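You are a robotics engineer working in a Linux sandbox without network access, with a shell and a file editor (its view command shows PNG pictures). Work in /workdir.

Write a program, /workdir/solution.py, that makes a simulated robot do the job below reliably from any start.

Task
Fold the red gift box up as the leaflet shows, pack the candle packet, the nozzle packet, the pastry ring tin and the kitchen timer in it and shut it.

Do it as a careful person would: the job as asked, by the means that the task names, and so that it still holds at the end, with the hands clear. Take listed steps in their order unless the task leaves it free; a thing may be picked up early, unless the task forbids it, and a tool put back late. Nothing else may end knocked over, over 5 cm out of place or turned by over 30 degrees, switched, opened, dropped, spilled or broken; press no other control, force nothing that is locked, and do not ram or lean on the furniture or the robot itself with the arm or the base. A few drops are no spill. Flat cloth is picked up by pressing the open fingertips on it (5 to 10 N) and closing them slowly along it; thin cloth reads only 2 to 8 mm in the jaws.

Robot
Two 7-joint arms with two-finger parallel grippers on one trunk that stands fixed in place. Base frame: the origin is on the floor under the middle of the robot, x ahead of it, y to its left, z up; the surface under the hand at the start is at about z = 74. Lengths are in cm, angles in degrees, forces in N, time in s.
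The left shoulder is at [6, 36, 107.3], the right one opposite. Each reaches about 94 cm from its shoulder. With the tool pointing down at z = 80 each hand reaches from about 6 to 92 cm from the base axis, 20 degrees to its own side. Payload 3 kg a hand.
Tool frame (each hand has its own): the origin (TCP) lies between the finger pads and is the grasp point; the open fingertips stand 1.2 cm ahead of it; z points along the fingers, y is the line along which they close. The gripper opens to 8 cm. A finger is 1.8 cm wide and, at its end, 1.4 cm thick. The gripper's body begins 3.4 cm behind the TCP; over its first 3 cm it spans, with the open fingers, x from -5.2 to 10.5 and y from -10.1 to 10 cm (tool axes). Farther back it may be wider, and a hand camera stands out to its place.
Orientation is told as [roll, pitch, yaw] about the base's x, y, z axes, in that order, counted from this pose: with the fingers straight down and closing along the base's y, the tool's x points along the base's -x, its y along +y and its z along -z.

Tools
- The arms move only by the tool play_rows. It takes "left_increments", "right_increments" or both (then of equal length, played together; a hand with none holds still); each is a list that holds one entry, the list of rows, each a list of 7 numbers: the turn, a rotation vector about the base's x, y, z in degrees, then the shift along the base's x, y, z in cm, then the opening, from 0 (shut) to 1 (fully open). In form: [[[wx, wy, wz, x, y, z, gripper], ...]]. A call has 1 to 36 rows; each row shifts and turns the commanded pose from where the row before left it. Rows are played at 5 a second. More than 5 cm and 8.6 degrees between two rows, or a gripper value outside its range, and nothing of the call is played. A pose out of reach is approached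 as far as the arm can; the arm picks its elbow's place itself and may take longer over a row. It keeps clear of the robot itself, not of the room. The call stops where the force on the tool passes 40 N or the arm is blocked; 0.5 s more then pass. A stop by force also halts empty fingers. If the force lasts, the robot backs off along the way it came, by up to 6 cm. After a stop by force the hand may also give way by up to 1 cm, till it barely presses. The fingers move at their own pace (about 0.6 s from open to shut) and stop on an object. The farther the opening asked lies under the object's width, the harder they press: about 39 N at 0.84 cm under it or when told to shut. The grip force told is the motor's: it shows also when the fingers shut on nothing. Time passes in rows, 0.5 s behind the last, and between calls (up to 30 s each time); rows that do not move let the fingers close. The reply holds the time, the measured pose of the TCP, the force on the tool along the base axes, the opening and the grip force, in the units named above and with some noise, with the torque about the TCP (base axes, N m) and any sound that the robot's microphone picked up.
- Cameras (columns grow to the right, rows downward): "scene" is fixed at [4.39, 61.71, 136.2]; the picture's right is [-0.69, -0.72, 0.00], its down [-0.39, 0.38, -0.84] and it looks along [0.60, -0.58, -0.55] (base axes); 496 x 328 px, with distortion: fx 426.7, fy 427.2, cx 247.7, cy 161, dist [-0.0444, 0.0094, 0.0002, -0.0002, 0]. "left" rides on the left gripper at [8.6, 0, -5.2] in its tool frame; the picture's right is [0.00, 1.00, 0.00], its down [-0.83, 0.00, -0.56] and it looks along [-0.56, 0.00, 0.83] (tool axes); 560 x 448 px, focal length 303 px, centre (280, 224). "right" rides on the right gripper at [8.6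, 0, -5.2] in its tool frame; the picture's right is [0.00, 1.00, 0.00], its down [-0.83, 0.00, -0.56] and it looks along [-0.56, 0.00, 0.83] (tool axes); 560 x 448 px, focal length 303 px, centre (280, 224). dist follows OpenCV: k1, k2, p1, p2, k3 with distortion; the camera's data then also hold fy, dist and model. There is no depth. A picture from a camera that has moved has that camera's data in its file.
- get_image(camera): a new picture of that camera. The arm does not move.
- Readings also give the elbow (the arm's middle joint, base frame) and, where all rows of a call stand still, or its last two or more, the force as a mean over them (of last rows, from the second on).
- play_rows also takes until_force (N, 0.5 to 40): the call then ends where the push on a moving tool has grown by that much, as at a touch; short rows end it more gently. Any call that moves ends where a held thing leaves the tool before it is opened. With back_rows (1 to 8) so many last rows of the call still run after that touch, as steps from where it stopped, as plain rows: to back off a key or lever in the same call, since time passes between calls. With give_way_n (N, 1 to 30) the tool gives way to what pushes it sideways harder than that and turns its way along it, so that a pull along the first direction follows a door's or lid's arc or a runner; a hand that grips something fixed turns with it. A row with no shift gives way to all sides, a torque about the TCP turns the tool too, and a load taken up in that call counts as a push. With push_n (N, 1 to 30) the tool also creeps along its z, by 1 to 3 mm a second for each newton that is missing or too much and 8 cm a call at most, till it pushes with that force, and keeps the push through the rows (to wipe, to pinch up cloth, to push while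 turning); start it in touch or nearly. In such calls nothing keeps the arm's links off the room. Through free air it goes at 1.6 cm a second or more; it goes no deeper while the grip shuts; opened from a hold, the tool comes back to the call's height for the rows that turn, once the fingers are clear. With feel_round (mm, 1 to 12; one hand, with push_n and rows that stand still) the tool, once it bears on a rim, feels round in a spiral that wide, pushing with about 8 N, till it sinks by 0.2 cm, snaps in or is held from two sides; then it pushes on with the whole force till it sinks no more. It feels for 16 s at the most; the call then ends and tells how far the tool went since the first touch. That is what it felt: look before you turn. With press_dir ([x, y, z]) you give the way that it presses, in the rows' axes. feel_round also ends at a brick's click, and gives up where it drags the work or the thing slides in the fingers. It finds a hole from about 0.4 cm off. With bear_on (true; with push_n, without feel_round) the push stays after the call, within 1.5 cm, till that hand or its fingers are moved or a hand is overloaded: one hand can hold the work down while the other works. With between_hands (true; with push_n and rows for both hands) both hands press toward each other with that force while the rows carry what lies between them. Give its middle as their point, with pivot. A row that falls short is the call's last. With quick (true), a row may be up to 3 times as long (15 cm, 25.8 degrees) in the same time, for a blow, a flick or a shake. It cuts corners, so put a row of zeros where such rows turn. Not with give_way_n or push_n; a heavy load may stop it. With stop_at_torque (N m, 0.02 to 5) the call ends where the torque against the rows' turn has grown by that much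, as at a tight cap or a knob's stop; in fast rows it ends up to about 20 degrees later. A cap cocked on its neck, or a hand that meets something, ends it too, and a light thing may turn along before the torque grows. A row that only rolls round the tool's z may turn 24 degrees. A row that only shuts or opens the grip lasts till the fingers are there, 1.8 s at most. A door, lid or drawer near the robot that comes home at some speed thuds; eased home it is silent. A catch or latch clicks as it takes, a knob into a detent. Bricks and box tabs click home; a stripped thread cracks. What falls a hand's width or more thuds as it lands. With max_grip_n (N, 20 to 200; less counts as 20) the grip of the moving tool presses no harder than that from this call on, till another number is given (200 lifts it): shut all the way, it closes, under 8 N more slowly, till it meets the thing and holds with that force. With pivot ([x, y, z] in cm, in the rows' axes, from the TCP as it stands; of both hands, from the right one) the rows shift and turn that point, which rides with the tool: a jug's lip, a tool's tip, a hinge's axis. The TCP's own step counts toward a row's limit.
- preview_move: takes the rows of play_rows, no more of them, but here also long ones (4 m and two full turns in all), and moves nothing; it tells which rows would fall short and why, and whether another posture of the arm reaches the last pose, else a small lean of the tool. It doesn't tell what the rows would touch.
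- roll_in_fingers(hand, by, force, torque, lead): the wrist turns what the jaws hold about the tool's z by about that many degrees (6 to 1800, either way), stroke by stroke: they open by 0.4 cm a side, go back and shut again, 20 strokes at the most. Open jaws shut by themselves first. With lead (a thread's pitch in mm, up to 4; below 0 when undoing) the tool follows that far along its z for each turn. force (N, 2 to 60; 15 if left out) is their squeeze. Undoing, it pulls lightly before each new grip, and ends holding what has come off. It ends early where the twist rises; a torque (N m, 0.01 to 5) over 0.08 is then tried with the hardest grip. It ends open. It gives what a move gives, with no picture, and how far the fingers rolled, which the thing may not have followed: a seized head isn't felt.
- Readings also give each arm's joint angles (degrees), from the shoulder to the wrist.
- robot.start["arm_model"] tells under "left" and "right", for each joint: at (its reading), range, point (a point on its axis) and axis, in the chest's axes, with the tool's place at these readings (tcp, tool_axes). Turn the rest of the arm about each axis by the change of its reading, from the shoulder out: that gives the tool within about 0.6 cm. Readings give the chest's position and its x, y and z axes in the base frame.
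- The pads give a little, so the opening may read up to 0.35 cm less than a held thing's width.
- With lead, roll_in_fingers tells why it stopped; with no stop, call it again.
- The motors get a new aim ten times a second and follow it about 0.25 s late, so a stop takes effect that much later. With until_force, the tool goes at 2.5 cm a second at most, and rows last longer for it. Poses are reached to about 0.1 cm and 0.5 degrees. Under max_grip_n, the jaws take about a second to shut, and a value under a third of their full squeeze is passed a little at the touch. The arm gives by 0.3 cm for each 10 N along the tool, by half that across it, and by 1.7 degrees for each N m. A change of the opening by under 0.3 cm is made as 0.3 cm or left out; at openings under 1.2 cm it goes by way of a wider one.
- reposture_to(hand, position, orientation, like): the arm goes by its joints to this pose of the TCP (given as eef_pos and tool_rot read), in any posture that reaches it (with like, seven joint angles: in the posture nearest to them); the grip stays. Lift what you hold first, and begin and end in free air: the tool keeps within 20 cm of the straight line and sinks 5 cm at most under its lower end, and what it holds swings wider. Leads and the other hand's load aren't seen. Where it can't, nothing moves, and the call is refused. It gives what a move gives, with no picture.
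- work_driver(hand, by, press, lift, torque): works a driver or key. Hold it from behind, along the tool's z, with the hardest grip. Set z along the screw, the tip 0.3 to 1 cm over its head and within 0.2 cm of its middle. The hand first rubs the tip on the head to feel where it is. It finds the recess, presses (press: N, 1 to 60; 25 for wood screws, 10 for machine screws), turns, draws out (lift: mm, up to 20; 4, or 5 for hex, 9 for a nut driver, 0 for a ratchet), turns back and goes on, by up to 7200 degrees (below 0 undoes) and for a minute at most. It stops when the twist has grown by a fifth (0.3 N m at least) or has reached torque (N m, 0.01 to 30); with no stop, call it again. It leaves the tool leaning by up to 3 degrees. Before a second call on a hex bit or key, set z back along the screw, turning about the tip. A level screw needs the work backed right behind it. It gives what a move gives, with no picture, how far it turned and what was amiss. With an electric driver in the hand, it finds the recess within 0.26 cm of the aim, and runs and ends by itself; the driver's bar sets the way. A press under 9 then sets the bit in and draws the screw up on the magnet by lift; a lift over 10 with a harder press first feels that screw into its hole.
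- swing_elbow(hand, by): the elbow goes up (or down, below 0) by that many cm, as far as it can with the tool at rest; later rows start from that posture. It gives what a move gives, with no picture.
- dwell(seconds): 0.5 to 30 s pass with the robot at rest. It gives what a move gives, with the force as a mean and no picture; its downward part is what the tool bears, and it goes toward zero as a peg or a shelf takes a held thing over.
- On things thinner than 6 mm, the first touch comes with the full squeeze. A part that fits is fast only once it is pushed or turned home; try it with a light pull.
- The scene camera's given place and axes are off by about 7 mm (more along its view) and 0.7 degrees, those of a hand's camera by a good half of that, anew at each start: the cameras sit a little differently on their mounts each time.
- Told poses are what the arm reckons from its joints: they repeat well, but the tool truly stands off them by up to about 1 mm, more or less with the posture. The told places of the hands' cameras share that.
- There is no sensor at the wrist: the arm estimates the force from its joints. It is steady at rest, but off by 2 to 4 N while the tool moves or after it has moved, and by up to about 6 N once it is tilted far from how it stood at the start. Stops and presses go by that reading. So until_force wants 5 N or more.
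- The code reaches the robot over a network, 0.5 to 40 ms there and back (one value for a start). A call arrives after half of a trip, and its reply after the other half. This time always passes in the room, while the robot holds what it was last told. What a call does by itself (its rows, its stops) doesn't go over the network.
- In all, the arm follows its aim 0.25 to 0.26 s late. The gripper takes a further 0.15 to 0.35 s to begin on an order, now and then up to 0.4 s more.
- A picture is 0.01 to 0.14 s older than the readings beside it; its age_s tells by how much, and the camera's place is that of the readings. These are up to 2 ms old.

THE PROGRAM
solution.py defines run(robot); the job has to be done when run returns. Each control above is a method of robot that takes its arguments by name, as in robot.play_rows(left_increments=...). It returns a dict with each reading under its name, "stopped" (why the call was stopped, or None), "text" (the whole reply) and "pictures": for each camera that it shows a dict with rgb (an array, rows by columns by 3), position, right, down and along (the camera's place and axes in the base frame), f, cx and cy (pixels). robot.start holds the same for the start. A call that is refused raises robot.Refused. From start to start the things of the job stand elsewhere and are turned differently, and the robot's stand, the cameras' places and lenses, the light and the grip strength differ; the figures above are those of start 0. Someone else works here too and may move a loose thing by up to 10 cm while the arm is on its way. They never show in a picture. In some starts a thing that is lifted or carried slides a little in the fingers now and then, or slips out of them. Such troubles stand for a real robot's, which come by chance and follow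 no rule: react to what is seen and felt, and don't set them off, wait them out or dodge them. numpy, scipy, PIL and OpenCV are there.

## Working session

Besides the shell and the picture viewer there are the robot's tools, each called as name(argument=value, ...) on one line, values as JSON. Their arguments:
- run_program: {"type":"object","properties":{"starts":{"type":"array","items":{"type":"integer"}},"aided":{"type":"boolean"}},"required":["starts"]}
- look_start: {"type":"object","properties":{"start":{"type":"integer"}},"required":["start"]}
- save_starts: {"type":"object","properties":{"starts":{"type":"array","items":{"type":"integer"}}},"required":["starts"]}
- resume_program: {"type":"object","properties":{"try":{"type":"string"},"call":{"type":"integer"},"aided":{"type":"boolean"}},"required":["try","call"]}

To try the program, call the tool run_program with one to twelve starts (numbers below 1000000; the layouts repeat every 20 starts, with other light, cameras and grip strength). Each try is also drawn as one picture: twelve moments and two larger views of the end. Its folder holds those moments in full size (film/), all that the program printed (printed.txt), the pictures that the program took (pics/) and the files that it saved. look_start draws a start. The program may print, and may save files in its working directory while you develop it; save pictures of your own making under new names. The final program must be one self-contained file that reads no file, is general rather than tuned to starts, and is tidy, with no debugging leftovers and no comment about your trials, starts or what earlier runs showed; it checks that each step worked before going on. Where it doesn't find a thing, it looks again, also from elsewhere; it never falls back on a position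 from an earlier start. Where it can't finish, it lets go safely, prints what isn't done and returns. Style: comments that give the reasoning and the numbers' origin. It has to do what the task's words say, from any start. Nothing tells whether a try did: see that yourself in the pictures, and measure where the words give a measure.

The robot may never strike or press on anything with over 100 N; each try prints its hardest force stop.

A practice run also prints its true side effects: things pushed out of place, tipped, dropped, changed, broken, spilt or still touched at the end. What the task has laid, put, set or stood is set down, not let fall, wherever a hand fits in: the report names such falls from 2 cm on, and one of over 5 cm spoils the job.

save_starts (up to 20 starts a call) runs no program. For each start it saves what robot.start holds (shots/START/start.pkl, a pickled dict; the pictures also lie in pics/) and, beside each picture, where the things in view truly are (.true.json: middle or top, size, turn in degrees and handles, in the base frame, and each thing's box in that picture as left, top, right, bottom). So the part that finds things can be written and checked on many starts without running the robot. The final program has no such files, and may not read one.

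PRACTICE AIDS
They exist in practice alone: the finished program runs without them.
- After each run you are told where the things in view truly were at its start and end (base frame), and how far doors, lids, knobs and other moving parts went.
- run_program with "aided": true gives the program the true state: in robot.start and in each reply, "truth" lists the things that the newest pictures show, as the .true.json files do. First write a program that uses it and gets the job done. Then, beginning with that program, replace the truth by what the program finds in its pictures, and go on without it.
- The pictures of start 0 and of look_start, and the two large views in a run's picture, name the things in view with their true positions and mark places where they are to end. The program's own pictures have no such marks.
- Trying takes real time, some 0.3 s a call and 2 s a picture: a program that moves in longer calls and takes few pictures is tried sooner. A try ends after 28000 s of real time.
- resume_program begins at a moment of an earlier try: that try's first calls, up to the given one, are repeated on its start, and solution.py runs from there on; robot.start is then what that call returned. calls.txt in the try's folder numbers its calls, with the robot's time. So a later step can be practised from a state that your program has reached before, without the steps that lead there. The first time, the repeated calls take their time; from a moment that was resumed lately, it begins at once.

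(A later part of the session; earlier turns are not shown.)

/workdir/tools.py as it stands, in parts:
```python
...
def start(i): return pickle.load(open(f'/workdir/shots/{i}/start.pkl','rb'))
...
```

View /workdir/v/a.png

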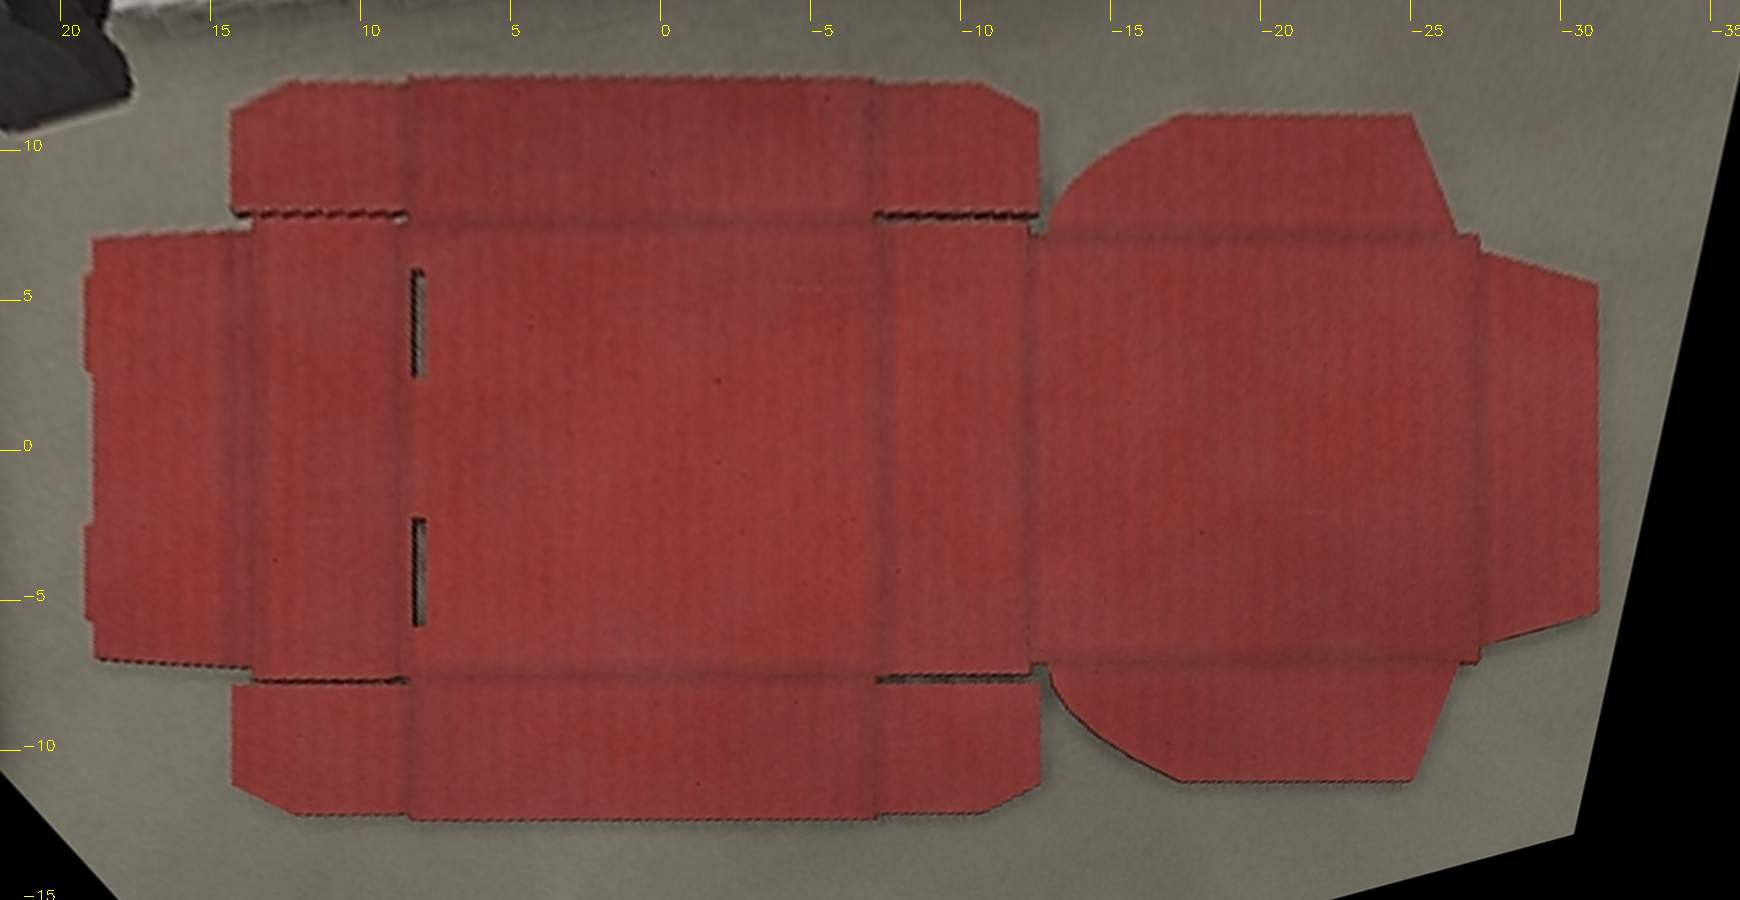

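```bash
cd /workdir; mkdir -p ex; cat > ex/lib.py <<'E'
import time
import numpy as np, cv2
from scipy.spatial.transform import Rotation as Rot, Slerp
R0=np.diag([-1.,1,-1])
def rx(a): return Rot.from_euler('x',a,degrees=True).as_matrix()
def ry(a): return Rot.from_euler('y',a,degrees=True).as_matrix()
def rz(a): return Rot.from_euler('z',a,degrees=True).as_matrix()
def A(*a): return np.array(a,float)
class Bot:
    def __init__(s,robot):
        s.r=robot; s.last=robot.start; s.cmd={}; s.T={}; s.n=0
        for h in ('left','right'):
            p,R=s.meas(h); s.cmd[h]=(p,R,min(1,s.last[h+'_grip_width']/8))
        s.note(robot.start)
    def note(s,o):
        t=o.get('truth')
        if t:
            if isinstance(t,dict): t=t.get('things',t)
            for x in t: s.T[x['name'].replace('red gift box ','')]=dict(x,n=s.n)
    def meas(s,h):
        o=s.last
        return np.array(o[h+'_eef_pos'],float), Rot.from_euler('xyz',o[h+'_tool_rot'],degrees=True).as_matrix()@R0
    def F(s,h): return np.array(s.last[h+'_ft_force'])
    def frame(s):
        b=s.T['red gift box']; s.c=A(b['centre'][0],b['centre'][1],74.0); s.B=rz(b['yaw']-180)
    def W(s,p): return s.c+s.B@np.array(p,float)
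    def L(s,p): return s.B.T@(np.array(p,float)-s.c)
    def rows(s,h,poses):
        p,R,g=s.cmd[h]; out=[]
        for q,Q,g in poses:
            out.append([*Rot.from_matrix(Q@R.T).as_rotvec(degrees=True),*(q-p),float(g)]); p,R=q,Q
        return [[float(x) for x in r] for r in out]
    def play(s,poses,**kw):
        n=max(len(v) for v in poses.values())
        poses={h:list(v)+[v[-1]]*(n-len(v)) for h,v in poses.items()}
        for i in range(0,n,36):
            a={h+'_increments':[s.rows(h,v[i:i+36])] for h,v in poses.items()}
            o=s.r.play_rows(**a,**kw); s.n+=1; s.last=o; s.note(o)
            for h,v in poses.items():
                s.cmd[h]=v[i:i+36][-1]
                if o['stopped'] or 'push_n' in kw or RESYNC: s.cmd[h]=(*s.meas(h),s.cmd[h][2])
            if o['stopped']: print('  STOP',o['stopped']); break
        return o
    def line(s,a,b,step=4.,turn=8.):
        ang=np.degrees(Rot.from_matrix(b[1]@a[1].T).magnitude())
        n=int(max(1,np.ceil(np.linalg.norm(b[0]-a[0])/step),np.ceil(ang/turn)))
        sl=Slerp([0,1],Rot.from_matrix([a[1],b[1]]))
        return [(a[0]+(b[0]-a[0])*k/n,sl(k/n).as_matrix(),a[2]+(b[2]-a[2])*k/n) for k in range(1,n+1)]
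    def via(s,h,pts,step=4.,turn=8.):
        out=[]; a=s.cmd[h]
        for b in pts: out+=s.line(a,b,step,turn); a=b
        return out
    def go(s,left=None,right=None,step=4.,turn=8.,**kw):
        P={h:s.via(h,v if isinstance(v,list) else [v],step,turn) for h,v in (('left',left),('right',right)) if v is not None}
        return s.play(P,**kw)
    def pose(s,p,R,g,off=(0,0,1.2)):
        """box-frame point p is met by tool-frame point off; R is the tool's turn from straight down, box frame"""
        Q=s.B@R@R0
        return (s.W(p)-Q@np.array(off,float),Q,g)
    def tip(s,h,off=(0,0,1.2)):
        p,R=s.meas(h); return s.L(p+R@np.array(off,float))
    def look(s,c):
        o=s.r.get_image(camera=c); s.n+=1; s.note(o); return o['pictures'][c]
    def angles(s,tag=''):
        b=s.T['red gift box']
        print(tag,'| box',np.round(s.L(b['centre']),1),b['yaw'],b['tilt'],{k:v['now'] for k,v in s.T.items() if 'now' in v and v['n']==s.n and abs(v['now'])>0.4})
    def st(s,tag=''):
        print(tag,'t',s.last['clock'],*[f"{h[0]} {np.round(s.tip(h),2)} F {np.round(s.B.T@s.F(h),1)} w {s.last[h+'_grip_width']}" for h in ('left','right')])
RESYNC=False
E
cat > ex/e1.py <<'E'
def run(robot):
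    b=Bot(robot); b.frame(); print(robot.start['truth'] if 0 else type(robot.start['truth']))
    t0=time.time()
    RL=rz(-90); RR=rz(90)
    o=b.go(left=b.pose((0,12,20),RL,0), right=b.pose((-8,-14,20),RR,1))
    print(o['text']); print(o.keys(), o['pictures'].keys(), time.time()-t0)
    b.st('up')
    for v in (-4,-2,0,2,4):
        rows=b.rows('right',[b.pose((0,v,20),RR,1)])
        o=robot.preview_move(right_increments=[rows]); print(v,o if not isinstance(o,dict) else {k:x for k,x in o.items() if k!='pictures'})
    b.go(left=b.pose((0,10.5,1.5),RL,0)); b.st('over')
    o=b.go(left=b.pose((0,10.5,-0.5),RL,0),step=.3,until_force=6); b.st('touch'); print(o['text'])
    p=b.cmd['left']
    o=b.play({'left':[p]*3},push_n=12,bear_on=True); b.st('bear'); print(o['text'])
    RR=ry(-4)@rz(90)
    off=(0,4,1.2) if (b.B.T@b.pose((0,0,0),RR,1)[1])[0,1]<0 else (0,-4,1.2)
    print(off)
    b.go(right=b.pose((-13.3,-4,1.5),RR,1,off)); print('over',b.tip('right',off))
    o=b.go(right=b.pose((-13.3,-4,-.5),RR,1,off),step=.2,until_force=5); print('table',b.tip('right',off)); b.st()
    z=b.tip('right',off)[2]
    o=b.go(right=b.pose((-13.3,-4,z+.15),RR,1,off)); print('lift',b.tip('right',off)); b.st()
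    b.look('right'); b.look('left')
    z=b.tip('right',off)[2]
    o=b.go(right=b.pose((-12.0,-4,z),RR,1,off),step=.1,until_force=5); print('edge',b.tip('right',off)); b.st()
    e=b.tip('right',off); Lr=-e[0]-7.65-.03
    for a0,a1 in ((0,10),(10,30),(30,60)):
        P=[b.pose((-7.65-Lr*np.cos(np.radians(a)),-4,z+4.9*np.sin(np.radians(a))*(1 if a<30 else 1-(a-30)/200)),RR,1,off) for a in np.arange(a0+2,a1+1,2)]
        b.play({'right':P}); print(a1,b.tip('right',off)); b.st(); b.look('right'); b.angles(a1)
    for a in (75,90,105,120,135,150):
        h=3.0 if a<125 else 2.0
        u=-7.65-h/np.tan(np.radians(a))-.15/np.sin(np.radians(a))
        b.go(right=b.pose((u,-4,h+.15),RR,1,off),step=.5); b.st(); b.look('right'); b.angles(f'held {a}')
        b.go(right=b.pose((-12.5,-4,h+.15),RR,1,off),step=1); b.look('right'); b.angles(f'free {a}')
    robot.dwell(seconds=20); b.look('right'); b.angles('20 s')
    b.look('scene');b.angles('20 s')
    print(time.time()-t0)
E
cat ex/lib.py ex/e1.py > solution.py
```

```text
(no output)
```

run_program(starts=[9], aided=true)

```text
start 9: the program ran to its end; ended at 71 s after 48 calls; force stops 0; side effects: gift front is still touched; picture: runs/002_start9/film.png
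truly, at the start (base frame, cm): red gift box middle [51.3, -20.3, 74.1], turned 175.0 degrees; candle packet middle [52.9, 28.6, 75.4], turned -85.0 degrees; red gift box inside top [51.3, -20.5, 74.3], turned 175.0 degrees; nozzle packet middle [46.8, 14.3, 75.4], turned -80.0 degrees; pastry ring tin middle [45.2, 27.7, 75.4], turned -173.0 degrees; kitchen timer middle [54.5, 15.2, 75.4], turned -173.0 degrees; white goods tray middle [50.0, 21.2, 74.6], turned -173.0 degrees; red gift box right side middle [41.2, -19.4, 74.1], turned to -0.0 degrees (shut 90.0, open 0.0); red gift box back wall middle [50.4, -30.9, 74.1], turned to -0.0 degrees (shut 90.0, open 0.0); red gift box left side middle [61.4, -21.2, 74.1], turned to -0.0 degrees (shut 90.0, open 0.0); red gift box front wall middle [52.2, -9.7, 74.1], turned to -0.0 degrees (shut 90.0, open 0.0); red gift box right back ear middle [40.3, -30.0, 74.1], turned to 0.0 degrees (shut 90.0, open 0.0); red gift box wall top middle [52.5, -6.9, 74.1], turned to -0.0 degrees (shut 90.0, open 0.0); red gift box right front ear middle [42.2, -8.7, 74.1], turned to -0.0 degrees (shut 90.0, open 0.0); red gift box left back ear middle [60.5, -31.7, 74.1], turned to 0.0 degrees (shut 90.0, open 0.0); red gift box left front ear middle [62.3, -10.5, 74.1], turned to -0.0 degrees (shut 90.0, open 0.0)
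truly, at the end (base frame, cm): red gift box middle [51.6, -20.4, 74.2], turned 176.0 degrees; red gift box inside top [51.6, -20.5, 74.3], turned 176.0 degrees; red gift box front wall middle [52.4, -9.8, 74.1], turned to 0.0 degrees (shut 90.0, open 0.0); red gift box wall top middle [52.7, -7.0, 74.1], turned to 0.1 degrees (shut 90.0, open 0.0); red gift box right side middle [41.5, -19.6, 74.2], turned to 1.2 degrees (shut 90.0, open 0.0); red gift box inner wall middle [52.9, -4.3, 74.2], turned to -0.0 degrees (shut 90.0, open 0.0); red gift box right back ear middle [40.7, -30.1, 74.2], turned to -0.0 degrees (shut 90.0, open 0.0); red gift box right front ear middle [42.4, -8.9, 74.3], turned to 1.2 degrees (shut 90.0, open 0.0); red gift box left front ear middle [62.5, -10.5, 74.2], turned to 1.3 degrees (shut 90.0, open 0.0); red gift box back wall middle [50.8, -31.0, 74.2], turned to -0.1 degrees (shut 90.0, open 0.0); red gift box left side middle [61.7, -21.2, 74.2], turned to -0.0 degrees (shut 90.0, open 0.0); red gift box right lid wing middle [40.9, -40.6, 74.1], turned to 0.0 degrees (shut 90.0, open 0.0); red gift box lid middle [50.0, -41.0, 74.1], turned to 0.1 degrees (shut 90.0, open 0.0); red gift box left back ear middle [60.8, -31.7, 74.2], turned to -0.0 degrees (shut 90.0, open 0.0); red gift box left lid wing middle [59.0, -42.1, 74.1], turned to 0.0 degrees (shut 90.0, open 0.0); red gift box lid flap middle [49.2, -50.6, 74.2], turned to 0.0 degrees (shut 90.0, open 0.0)
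truly, parts that move: red gift box right side turns from 90 (shut) to 0 (open) degrees: -0 at the start, -0 to 1.3 on the way, 1.2 at the end; red gift box back wall turns from 90 (shut) to 0 (open) degrees: -0 at the start, -0.1 to -0 on the way, -0.1 at the end; red gift box left side turns from 90 (shut) to 0 (open) degrees: -0 at the start, -0 to -0 on the way, -0 at the end; red gift box front wall turns from 90 (shut) to 0 (open) degrees: -0 at the start, -0 to -0 on the way, 0 at the end; red gift box right back ear turns from 90 (shut) to 0 (open) degrees: 0 at the start, 0 to 0 on the way, -0 at the end; red gift box wall top turns from 90 (shut) to 0 (open) degrees: -0 at the start, -0 to 0.1 on the way, 0.1 at the end; red gift box right front ear turns from 90 (shut) to 0 (open) degrees: -0 at the start, -0 to 1.3 on the way, 1.2 at the end; red gift box left back ear turns from 90 (shut) to 0 (open) degrees: 0 at the start, 0 to 0 on the way, -0 at the end
.62] F [-0.4 -0.7  0.1] w 7.99
30 | box [ 0.3 -0.1  0.2] 176.0 0 {'right side': 1.3, 'right front ear': 1.3, 'left front ear': 1.4}
60 [-9.94198988 -4.13408543  3.51071994]
 t 23.4 l [ 0.18 10.42  0.3 ] F [ 1.1 -0.8 12.2] w 0.0 r [-5.95 -4.13  3.78] F [-0.9  0.2  0.4] w 7.99
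60 | box [ 0.3 -0.1  0.2] 176.0 0 {'right side': 1.3, 'right front ear': 1.3, 'left front ear': 1.4}
 t 24.5 l [ 0.18 10.42  0.3 ] F [ 1.  -0.9 12.5] w 0.0 r [-4.68 -4.12  3.42] F [-0.5 -0.3 -0.1] w 7.99
held 75 | box [ 0.3 -0.1  0.2] 176.0 0 {'right side': 1.3, 'right front ear': 1.3, 'left front ear': 1.4}
free 75 | box [ 0.3 -0.1  0.2] 176.0 0 {'right side': 1.3, 'right front ear': 1.3, 'left front ear': 1.4}
 t 28.4 l [ 0.18 10.42  0.3 ] F [ 0.9 -0.7 12.9] w 0.0 r [-3.76 -4.1   3.46] F [-1.6  0.1  0.6] w 7.99
held 90 | box [ 0.3 -0.1  0.2] 176.0 0 {'right side': 1.3, 'right front ear': 1.3, 'left front ear': 1.4}
free 90 | box [ 0.3 -0.1  0.2] 176.0 0 {'right side': 1.3, 'right front ear': 1.3, 'left front ear': 1.4}
 t 32.6 l [ 0.18 10.42  0.3 ] F [ 0.9 -0.6 12.8] w 0.0 r [-3.01 -4.02  3.46] F [-0.  -1.1 -1.2] w 7.99
held 105 | box [ 0.3 -0.1  0.2] 176.0 0 {'right side': 1.3, 'right front ear': 1.3, 'left front ear': 1.4}
free 105 | box [ 0.3 -0.1  0.2] 176.0 0 {'right side': 1.3, 'right front ear': 1.3, 'left front ear': 1.3}
 t 37.5 l [ 0.18 10.42  0.3 ] F [ 0.7 -0.5 12.9] w 0.0 r [-2.12 -4.01  3.49] F [-0.2 -0.  -1.7] w 7.99
held 120 | box [ 0.3 -0.1  0.2] 176.0 0 {'right side': 1.2, 'right front ear': 1.3, 'left front ear': 1.3}
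free 120 | box [ 0.3 -0.1  0.2] 176.0 0 {'right side': 1.2, 'right front ear': 1.3, 'left front ear': 1.3}
 t 42.7 l [ 0.18 10.42  0.3 ] F [ 1.2 -1.1 12. ] w 0.0 r [-1.88 -4.03  2.45] F [-0.7  0.   1. ] w 7.99
held 135 | box [ 0.3 -0.1  0.2] 176.0 0 {'right side': 1.2, 'right front ear': 1.3, 'left front ear': 1.3}
free 135 | box [ 0.3 -0.1  0.2] 176.0 0 {'right side': 1.2, 'right front ear': 1.3, 'left front ear': 1.3}
 t 48.5 l [ 0.18 10.42  0.3 ] F [ 1.  -0.6 12.7] w 0.0 r [-0.5  -4.    2.49] F [-0.4  0.7 -0.1] w 7.99
held 150 | box [ 0.3 -0.1  0.2] 176.0 0 {'right side': 1.2, 'right front ear': 1.3, 'left front ear': 1.3}
free 150 | box [ 0.3 -0.1  0.2] 176.0 0 {'right side': 1.2, 'right front ear': 1.3, 'left front ear': 1.3}
20 s | box [ 0.3 -0.1  0.2] 176.0 0 {'right side': 1.2, 'right front ear': 1.2, 'left front ear': 1.3}
20 s | box [ 0.3 -0.1  0.2] 176.0 0 {'right side': 1.2, 'right front ear': 1.2, 'left front ear': 1.3}
102.98360586166382
```

```bash
cd /workdir; ls runs/002_start9 runs/002_start9/*/ | head -80 | tr '\n' ' '; head -c 7000 runs/002_start9/printed.txt; head -5 runs/002_start9/calls.txt
```

```text
runs/002_start9: calls.txt film film.png pics printed.txt solution.py  runs/002_start9/film/: 00_0s.png 01_6s.png 02_12s.png 03_17s.png 04_23s.png 05_30s.png 06_37s.png 07_43s.png 08_49s.png 09_71s.png 10_71s.png 11_71s.png  runs/002_start9/pics/: 000_left.json 000_left.png 000_right.json 000_right.png 000_scene.json 000_scene.png 015_right.json 015_right.png 016_left.json 016_left.png 020_right.json 020_right.png 022_right.json 022_right.png 025_right.json 025_right.png 027_right.json 027_right.png 029_right.json 029_right.png 031_right.json 031_right.png 034_right.json 034_right.png 036_right.json 036_right.png 038_right.json 038_right.png 041_right.json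 041_right.png 043_right.json 043_right.png 046_right.json 046_right.png 048_right.json 048_right.png 051_right.json 051_right.png 053_right.json 053_right.png 056_right.json 056_right.png 057_scene.json 057_scene.png <class 'list'>
clock: 3.1
left_eef_pos: [52.37, -8.32, 95.12]
left_tool_rot: [-0.1, 0.3, -94.9]
left_ft_force: [2.1, -0.5, -0.8]
left_torque: [0.06, 0.43, 0.09]
left_grip_width: 0.0
left_gripper_force: 17.7
left_joint angles: [23.3, 25.2, 22.7, 104.4, -12.0, 53.1, -43.5]
left_elbow: [23.39, 25.0, 132.71]
right_eef_pos: [42.06, -33.59, 95.16]
right_tool_rot: [0.0, -0.3, 85.2]
right_ft_force: [-0.6, 0.2, -1.0]
right_torque: [-0.07, 0.02, 0.09]
right_grip_width: 7.99
right_gripper_force: 0.1
right_joint angles: [15.9, -21.9, -13.3, 160.9, -7.2, 40.6, -76.2]
right_elbow: [2.3, -39.01, 139.59]
left joints allow a turn about the tool's z of: [190.0, -170.0]
right joints allow a turn about the tool's z of: [240.0, -170.0]
chest position: [-0.0, 0.0, 107.3]
chest axes: [[1.0, -0.0001, 0.0], [0.0001, 1.0, 0.0], [0.0, 0.0, 1.0]]
dict_keys(['stopped', 'text', 'clock', 'left_eef_pos', 'left_tool_rot', 'left_ft_force', 'left_torque', 'left_grip_width', 'left_gripper_force', 'left_joint angles', 'left_elbow', 'right_eef_pos', 'right_tool_rot', 'right_ft_force', 'right_torque', 'right_grip_width', 'right_gripper_force', 'right_joint angles', 'right_elbow', "left joints allow a turn about the tool's z of", "right joints allow a turn about the tool's z of", 'chest position', 'chest axes', 'truth', 'pictures']) dict_keys([]) 2.051509380340576
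up t 3.1 l [ 0.02 12.03 19.92] F [ 2.1 -0.3 -0.8] w 0.0 r [ -8.05 -14.04  19.96] F [-0.6  0.1 -1. ] w 7.99
-4 {'stopped': None, 'text': 'every row is in reach', 'every row is in reach': '', 'truth': [{'name': 'red gift box', 'centre': [51.3, -20.3, 74.1], 'size': [15.3, 16.3, 0.3], 'yaw': 175.0, 'tilt': 0, 'foot_top_z': [74.0, 74.3]}, {'name': 'candle packet', 'centre': [52.9, 28.6, 75.4], 'size': [6.6, 4.2, 2.0], 'yaw': -85.0, 'tilt': 0, 'foot_top_z': [74.4, 76.4]}, {'name': 'red gift box inside', 'top': [51.3, -20.5, 74.3], 'size': [12.6, 12.6], 'yaw': 175.0}, {'name': 'nozzle packet', 'centre': [46.8, 14.3, 75.4], 'size': [6.2, 4.4, 2.1], 'yaw': -80.0, 'tilt': 0, 'foot_top_z': [74.4, 76.5]}, {'name': 'pastry ring tin', 'centre': [45.2, 27.7, 75.4], 'size': [5.3, 5.3, 2.1], 'yaw': -173.0, 'tilt': 0, 'foot_top_z': [74.4, 76.5]}, {'name': 'kitchen timer', 'centre': [54.5, 15.2, 75.4], 'size': [5.5, 5.5, 2.1], 'yaw': -173.0, 'tilt': 0, 'foot_top_z': [74.4, 76.5]}, {'name': 'red gift box front wall', 'centre': [52.2, -9.7, 74.1], 'moves': 'turns', 'axis': [1.0, -0.09, 0.0], 'pivot': [52.0, -12.2, 74.1], 'now': -0.0, 'shut_open': [90.0, 0.0]}, {'name': 'red gift box wall top', 'centre': [52.5, -6.9, 74.1], 'moves': 'turns', 'axis': [1.0, -0.09, 0.0], 'pivot': [52.4, -7.3, 74.1], 'now': -0.0, 'shut_open': [90.0, 0.0]}, {'name': 'red gift box right back ear', 'centre': [40.3, -30.0, 74.1], 'handles': [[40.6, -32.1, 74.1]], 'moves': 'turns', 'axis': [-1.0, 0.09, 0.0], 'pivot': [40.5, -27.2, 74.1], 'now': 0.0, 'shut_open': [90.0, 0.0]}, {'name': 'red gift box inner wall', 'centre': [52.7, -4.2, 74.1], 'handles': [[52.8, -2.6, 74.1]], 'moves': 'turns', 'axis': [1.0, -0.09, 0.0], 'pivot': [52.5, -6.6, 74.1], 'now': 0.0, 'shut_open': [90.0, 0.0]}, {'name': 'red gift box right lid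 wing', 'centre': [40.4, -40.5, 74.1], 'handles': [[38.9, -41.5, 74.1]], 'moves': 'turns', 'axis': [0.09, 1.0, 0.0], 'pivot': [42.4, -40.3, 74.1], 'now': 0.0, 'shut_open': [90.0, 0.0]}, {'name': 'red gift box back wall', 'centre': [50.4, -30.9, 74.1], 'moves': 'turns', 'axis': [-1.0, 0.09, 0.0], 'pivot': [50.6, -28.4, 74.1], 'now': -0.0, 'shut_open': [90.0, 0.0]}, {'name': 'red gift box left front ear', 'centre': [62.3, -10.5, 74.1], 'handles': [[61.5, -8.1, 74.1]], 'moves': 'turns', 'axis': [1.0, -0.09, 0.0], 'pivot': [62.1, -13.4, 74.1], 'now': -0.0, 'shut_open': [90.0, 0.0]}, {'name': 'red gift box right front ear', 'centre': [42.2, -8.7, 74.1], 'handles': [[42.8, -6.5, 74.1]], 'moves': 'turns', 'axis': [1.0, -0.09, 0.0], 'pivot': [41.8, -11.6, 74.1], 'now': -0.0, 'shut_open': [90.0, 0.0]}, {'name': 'red gift box lid', 'centre': [49.5, -40.9, 74.1], 'moves': 'turns', 'axis': [-1.0, 0.09, 0.0], 'pivot': [50.2, -33.3, 74.1], 'now': 0.0, 'shut_open': [90.0, 0.0]}, {'name': 'red gift box right side', 'centre': [41.2, -19.4, 74.1], 'moves': 'turns', 'axis': [0.09, 1.0, 0.0], 'pivot': [43.7, -19.6, 74.1], 'now': -0.0, 'shut_open': [90.0, 0.0]}]}
-2 {'stopped': None, 'text': 'every row is in reach', 'every row is in reach': '', 'truth': [{'name': 'red gift box', 'centre': [51.3, -20.3, 74.1], 'size': [15.3, 16.3, 0.3], 'yaw': 175.0, 'tilt': 0, 'foot_top_z': [74.0, 74.3]}, {'name': 'candle packet', 'centre': [52.9, 28.6, 75.4], 'size': [6.6, 4.2, 2.0], 'yaw': -85.0, 'tilt': 0, 'foot_top_z': [74.4, 76.4]}, {'name': 'red gift box inside', 'top': [51.3, -20.5, 74.3], 'size': [12.6, 12.6], 'yaw': 175.0}, {'name': 'nozzle packet', 'centre': [46.8, 14.3, 75.4], 'size': [6.2, 4.4, 2.1], 'yaw': -80.0, 'tilt': 0, 'foot_top_z': [74.4, 76.5]}, {'name': 'pastry ring tin', 'centre': [45.2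, 27.7, 75.4], 'size': [5.3, 5.3, 2.1], 'yaw': -173.0, 'tilt': 0, 'foot_top_z': [74.4, 76.5]}, {'name': 'kitchen timer', 'centre': [54.5, 15.2, 75.4], 'size': [5.5, 5.5, 2.1], 'yaw': -173.0, 'tilt': 0, 'foot_top_z': [74.4, 76.5]}, {'name': 'red gift box front wall', 'centre': [52.2, -9.7, 74.1], 'moves': 'turns', 'axis': [1.0, -0.09, 0.0], 'pivot': [52.0, -12.2, 74.1], 'now': -0.0, 'shut_open': [90.0, 0.0]}, {'name': 'red gift box wall top', 'centre': [52.5, -6.9, 74.1], 'moves': 'turns', 'axis': [1.0, -0.09, 0.0], 'pivot': [52.4, -7.3, 74.1], 'now': -0.0, 'shut_open': [90.0, 0.0]}, {'name': 'red gift box right back ear', 'centre': [40.3, -30.0, 74.1], 'handles': [[40.6, -32.1, 74.1]], 'moves': 'turns', 'axis': [-1.0, 0.09, 0.0], 'pivot': [40.5, -27.2, 74.1], 'now': 0.0, 'shut_open': [90.0, 0.0]}, {'name': 'red gift box inner wall', 'centre': [52.7, -4.2, 74.1], 'handles': [[52.8, -2.6, 74.1]], 'moves': 'turns', 'axis': [1.0, -0.09, 0.0], 'pivot': [52.5, -6.6, 74.1], 'now': 0.0, 'shut_open': [90.0, 0.0]}, {'name': 'red gift box right lid wing', 'centre': [40.4, -40.5, 74.1], 'handles': [[38.9, -41.5, 74.1]], 'moves': 'turns', 'axis': [0.09, 1.0, 0.0], 'pivot': [42.4, -40.3, 74.1], 'now': 0.0, 'shut_open': [90.0, 0.0]}, {'name': 'red gift box back wall', 'centre': [50.4, -30.9, 74.1], 'moves': 'turns', 'axis': [-1.0, 0.09, 0.0], 'pivot': [50.6, -28.4, 74.1], 'now': -0.0, 'shut_open': [90.0, 0.0]}, {'name': 'red gift box left front ear', 'centre': [62.3, -10.5, 74.1], 'handles': [[61.5, -8.1, 74.1]], 'moves': 'turns', 'axis': [1.0, -0.09, 0.0], 'pivot': [62.1, -13.4, 74.1], 'now': -0.0, 'shut_open': [90.0, 0.0]}, {'name': 'red gift box right front ear', 'centre': [42.2, -8.7, 74.1], 'handles': [[42.8, -6.5, 74.1]], 'moves': 'turns', 'axis': [1.0, -0.09, 0.0], 'pivot': [41.8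, -11.6, 74.1], 'now': -0.0, 'shut_open': [90.0, 0.0]}, {'name': 'red gift box lid', 'centre': [49.5, -40.9, 74.1], 'moves': 'turns', 'axis': [-1.0, 0.09, 0.0], 'pivot': [50.2, -33.3, 74.1], 'now': 0.0, 'shut_open': [90.0, 0.0]}, {'name': 'red gift b1 3.1 s play_rows
2 3.1 s preview_move
3 3.1 s preview_move
4 3.1 s preview_move
5 3.1 s preview_move
```

View /workdir/runs/002_start9/film.png

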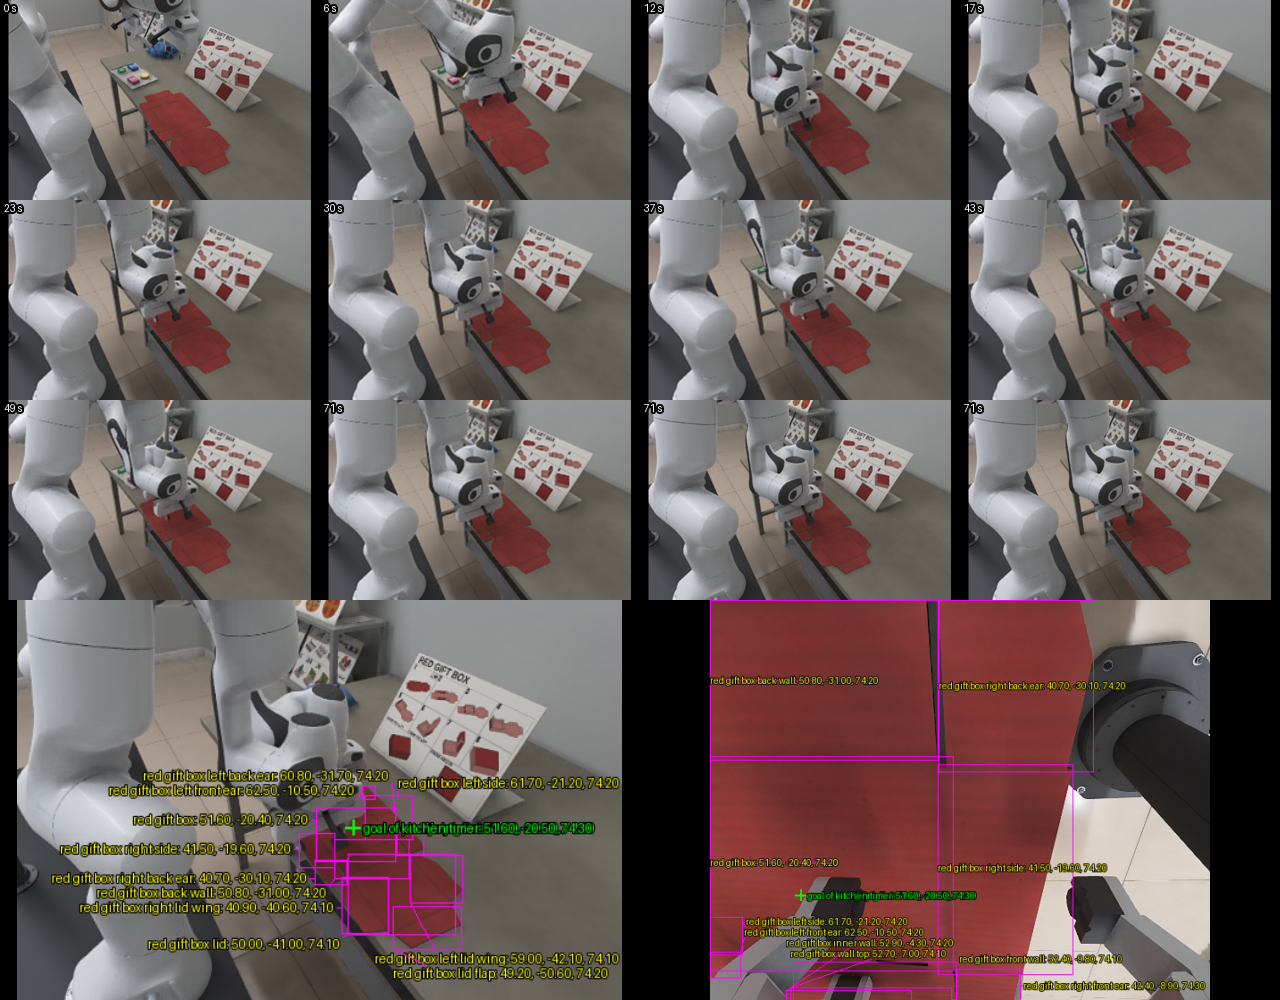

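```bash
cd /workdir; cut -c1-220 runs/002_start9/printed.txt | sed -n '25,105p' | grep -v -E "^(left|right|chest|clock)"; cat runs/002_start9/calls.txt | head -24 | tr '\n' ';'
```

```text
-4 {'stopped': None, 'text': 'every row is in reach', 'every row is in reach': '', 'truth': [{'name': 'red gift box', 'centre': [51.3, -20.3, 74.1], 'size': [15.3, 16.3, 0.3], 'yaw': 175.0, 'tilt': 0, 'foot_top_z': [74.0
-2 {'stopped': None, 'text': 'every row is in reach', 'every row is in reach': '', 'truth': [{'name': 'red gift box', 'centre': [51.3, -20.3, 74.1], 'size': [15.3, 16.3, 0.3], 'yaw': 175.0, 'tilt': 0, 'foot_top_z': [74.0
0 {'stopped': None, 'text': 'every row is in reach', 'every row is in reach': '', 'truth': [{'name': 'red gift box', 'centre': [51.3, -20.3, 74.1], 'size': [15.3, 16.3, 0.3], 'yaw': 175.0, 'tilt': 0, 'foot_top_z': [74.0,
2 {'stopped': None, 'text': 'every row is in reach', 'every row is in reach': '', 'truth': [{'name': 'red gift box', 'centre': [51.3, -20.3, 74.1], 'size': [15.3, 16.3, 0.3], 'yaw': 175.0, 'tilt': 0, 'foot_top_z': [74.0,
4 {'stopped': None, 'text': 'right hand would fall short: row 1 (row 1: the arm would meet the other arm; short by 1.2 cm and 0.0 degrees; no clear posture reaches the last pose from here; it does with the tool turned by
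over t 4.6 l [-0.02 10.52  1.43] F [0.9 0.4 0.2] w 0.0 r [ -8.05 -14.01  19.98] F [-1.   0.  -0.2] w 7.99
  STOP stopped in row 6 (left hand): the force on the tool changed by as much as was asked; the commanded pose now lies on the row's line, as far along as the tool got
touch t 6.3 l [-0.06 10.47  0.31] F [-0.9 -1.8  1. ] w 0.0 r [ -8.04 -14.02  19.97] F [-0.8 -0.2  0. ] w 7.99
stopped in row 6 (left hand): the force on the tool changed by as much as was asked; the commanded pose now lies on the row's line, as far along as the tool got
bear t 7.4 l [-0.03 10.45  0.3 ] F [-5.7  0.5 13.3] w 0.0 r [ -8.07 -14.01  19.98] F [-0.9 -0.2  0.1] w 7.99
(0, 4, 1.2)
over [-13.41723501  -3.94944983   1.42391748]
  STOP stopped in row 10 (right hand): the force on the tool changed by as much as was asked; the commanded pose now lies on the row's line, as far along as the tool got
table [-13.37395287  -3.96011993  -0.24288258]
 t 11.8 l [ 0.05 10.43  0.29] F [-2.1 -2.1 11.3] w 0.0 r [-9.38 -3.96  0.04] F [-0.7 -1.4  1.8] w 7.99
lift [-13.32580947  -4.00852695  -0.11928006]
 t 12.5 l [ 0.05 10.43  0.29] F [-2.3 -1.7 11.5] w 0.0 r [-9.34 -4.01  0.15] F [-0.8 -1.1 -0.3] w 7.99
edge [-12.1869013   -4.12604962  -0.12562576]
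 t 15.8 l [ 0.17 10.43  0.3 ] F [-0.1  0.1 12.7] w 0.0 r [-8.2  -4.12  0.13] F [-4.4 -1.3  1.6] w 7.99
10 [-12.01424111  -4.05462754   0.76389949]
 t 17.3 l [ 0.18 10.42  0.3 ] F [ 0.4 -0.1 12.4] w 0.0 r [-8.02 -4.05  1.04] F [-0.2 -0.4 -0.6] w 7.99
10 | box [ 0.3 -0.1  0.2] 176.0 0 {'right side': 1.3, 'right front ear': 1.3, 'left front ear': 1.4}
30 [-11.57973215  -4.11675814   2.35071994]
 t 19.9 l [ 0.18 10.42  0.3 ] F [ 1.1 -1.1 12.3] w 0.0 r [-7.59 -4.12  2.62] F [-0.4 -0.7  0.1] w 7.99
30 | box [ 0.3 -0.1  0.2] 176.0 0 {'right side': 1.3, 'right front ear': 1.3, 'left front ear': 1.4}
60 [-9.94198988 -4.13408543  3.51071994]
 t 23.4 l [ 0.18 10.42  0.3 ] F [ 1.1 -0.8 12.2] w 0.0 r [-5.95 -4.13  3.78] F [-0.9  0.2  0.4] w 7.99
60 | box [ 0.3 -0.1  0.2] 176.0 0 {'right side': 1.3, 'right front ear': 1.3, 'left front ear': 1.4}
 t 24.5 l [ 0.18 10.42  0.3 ] F [ 1.  -0.9 12.5] w 0.0 r [-4.68 -4.12  3.42] F [-0.5 -0.3 -0.1] w 7.99
held 75 | box [ 0.3 -0.1  0.2] 176.0 0 {'right side': 1.3, 'right front ear': 1.3, 'left front ear': 1.4}
free 75 | box [ 0.3 -0.1  0.2] 176.0 0 {'right side': 1.3, 'right front ear': 1.3, 'left front ear': 1.4}
 t 28.4 l [ 0.18 10.42  0.3 ] F [ 0.9 -0.7 12.9] w 0.0 r [-3.76 -4.1   3.46] F [-1.6  0.1  0.6] w 7.99
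held 90 | box [ 0.3 -0.1  0.2] 176.0 0 {'right side': 1.3, 'right front ear': 1.3, 'left front ear': 1.4}
free 90 | box [ 0.3 -0.1  0.2] 176.0 0 {'right side': 1.3, 'right front ear': 1.3, 'left front ear': 1.4}
 t 32.6 l [ 0.18 10.42  0.3 ] F [ 0.9 -0.6 12.8] w 0.0 r [-3.01 -4.02  3.46] F [-0.  -1.1 -1.2] w 7.99
held 105 | box [ 0.3 -0.1  0.2] 176.0 0 {'right side': 1.3, 'right front ear': 1.3, 'left front ear': 1.4}
free 105 | box [ 0.3 -0.1  0.2] 176.0 0 {'right side': 1.3, 'right front ear': 1.3, 'left front ear': 1.3}
 t 37.5 l [ 0.18 10.42  0.3 ] F [ 0.7 -0.5 12.9] w 0.0 r [-2.12 -4.01  3.49] F [-0.2 -0.  -1.7] w 7.99
1 3.1 s play_rows;2 3.1 s preview_move;3 3.1 s preview_move;4 3.1 s preview_move;5 3.1 s preview_move;6 3.1 s preview_move;7 4.6 s play_rows;8 6.3 s play_rows;9 7.4 s play_rows;10 9.1 s play_rows;11 11.8 s play_rows;12 12.5 s play_rows;13 12.5 s get_image;14 12.5 s get_image;15 15.8 s play_rows;16 17.3 s play_rows;17 17.3 s get_image;18 19.9 s play_rows;19 19.9 s get_image;20 23.4 s play_rows;21 23.4 s get_image;22 24.5 s play_rows;23 24.5 s get_image;24 25.8 s play_rows;
```

```bash
cd /workdir; cat > mont.py <<'E'
import sys,cv2,numpy as np,glob,os
# usage: mont.py out cols scale files...
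out,cols,sc=sys.argv[1],int(sys.argv[2]),float(sys.argv[3]); fs=sys.argv[4:]
ims=[]
for f in fs:
    im=cv2.imread(f); 
    if im.shape[:2]!=(448,560):
        k=min(448/im.shape[0],560/im.shape[1]); im=cv2.resize(im,None,fx=k,fy=k); c=np.zeros((448,560,3),np.uint8); c[:im.shape[0],:im.shape[1]]=im[:448,:560]; im=c
    im=cv2.resize(im,None,fx=sc,fy=sc,interpolation=cv2.INTER_AREA if sc<1 else cv2.INTER_CUBIC)
    cv2.putText(im,os.path.basename(f)[:-4],(4,16),0,.55,(0,255,255),2); ims.append(im)
while len(ims)%cols: ims.append(np.zeros_like(ims[0]))
cv2.imwrite(out,np.vstack([np.hstack(ims[i:i+cols]) for i in range(0,len(ims),cols)]))
E
P=runs/002_start9/pics; python3 mont.py v/a.png 3 1 $P/015_right.png $P/016_left.png $P/020_right.png
```

```text
(no output)
```

View /workdir/v/a.png

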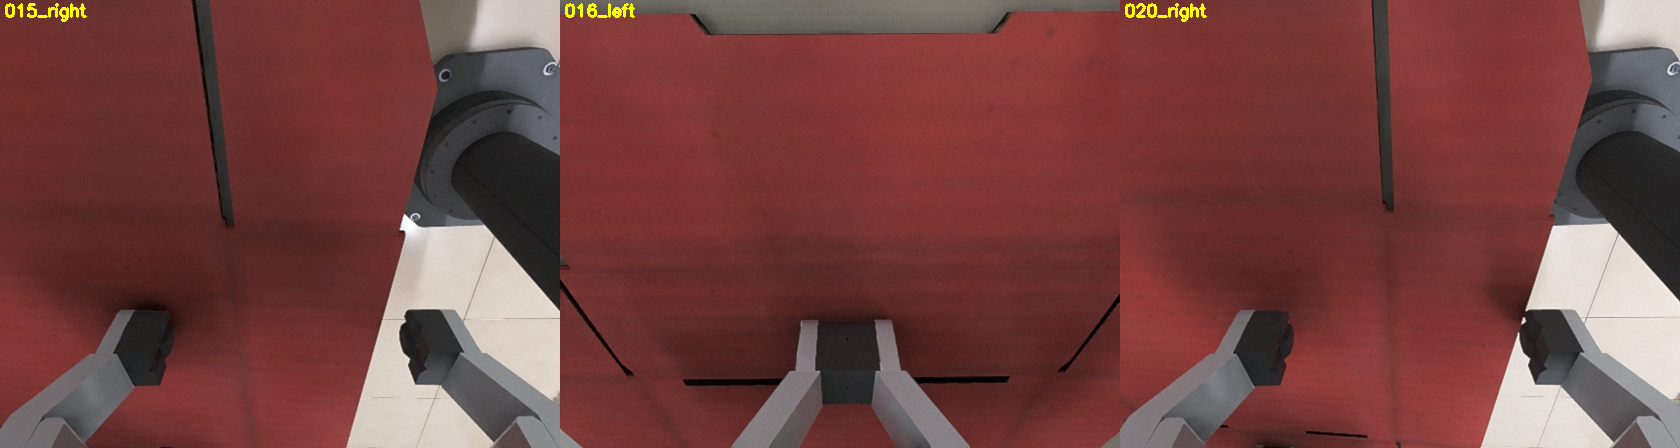

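```bash
cd /workdir; cat >> ex/lib.py <<'E'
np.set_printoptions(precision=2,suppress=True,linewidth=200)
E
sed -i "s/if o\['stopped'\]: print('  STOP',o\['stopped'\]); break/if o['stopped']: print('  STOP',o['stopped'][:75]); break/" ex/lib.py
cat > ex/e2.py <<'E'
def run(robot):
    b=Bot(robot); b.frame(); print(list(b.T))
    b.go(right=b.pose((-6,-6,30),rz(0),0)); b.angles('t0')
    b.look('right'); print([k for k,v in b.T.items() if v['n']==b.n]); b.angles('look')
    robot.dwell(seconds=3); b.angles('dwell')
    RR=rz(90)
    for p in ((0,0),(0,10.5),(0,7),(-6,0),(-7.65,0),(0,-10.5),(0,-20)):
        b.go(right=[b.pose((*p,2),RR,0)])
        b.go(right=b.pose((*p,-.5),RR,0),step=.4,until_force=6)
        b.play({'right':[b.cmd['right']]*6},push_n=15); b.st(); b.angles(str(p))
        b.go(right=[b.pose((*p,2),RR,0)]); b.angles('  off')
    # pinch and roll
    g=.85; RR=ry(-2.5)@rz(90); w=g*8; off=(0,-w/2,1.2)
    ui=-13.0+w
    b.go(right=b.pose((ui,0,1.5),RR,g,off)); b.go(right=b.pose((ui,0,1.0),RR,g,off))
    b.go(right=b.pose((ui,0,-.5),RR,g,off),step=.3,until_force=6)
    b.play({'right':[b.cmd['right']]*5},push_n=15); b.st('press'); b.angles()
    p,R,g=b.cmd['right']
    b.play({'right':[(p,R,g-.08)]*5},push_n=15); b.st('closed'); b.angles(); print(b.last['right_gripper_force'])
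    for k in range(6):
        w=b.last['right_grip_width']; off=(0,-w/2-.3,1.2); t=b.tip('right',off); g=b.cmd['right'][2]
        P=[b.pose(t,ry(-2.5+4*k+j)@rz(90),g-.04,off) for j in range(1,5)]
        b.play({'right':P},push_n=15); b.st(f'roll {k}'); b.angles(); print(b.last['right_gripper_force'])
    b.look('right')
E
cat ex/lib.py ex/e2.py > solution.py
```

```text
(no output)
```

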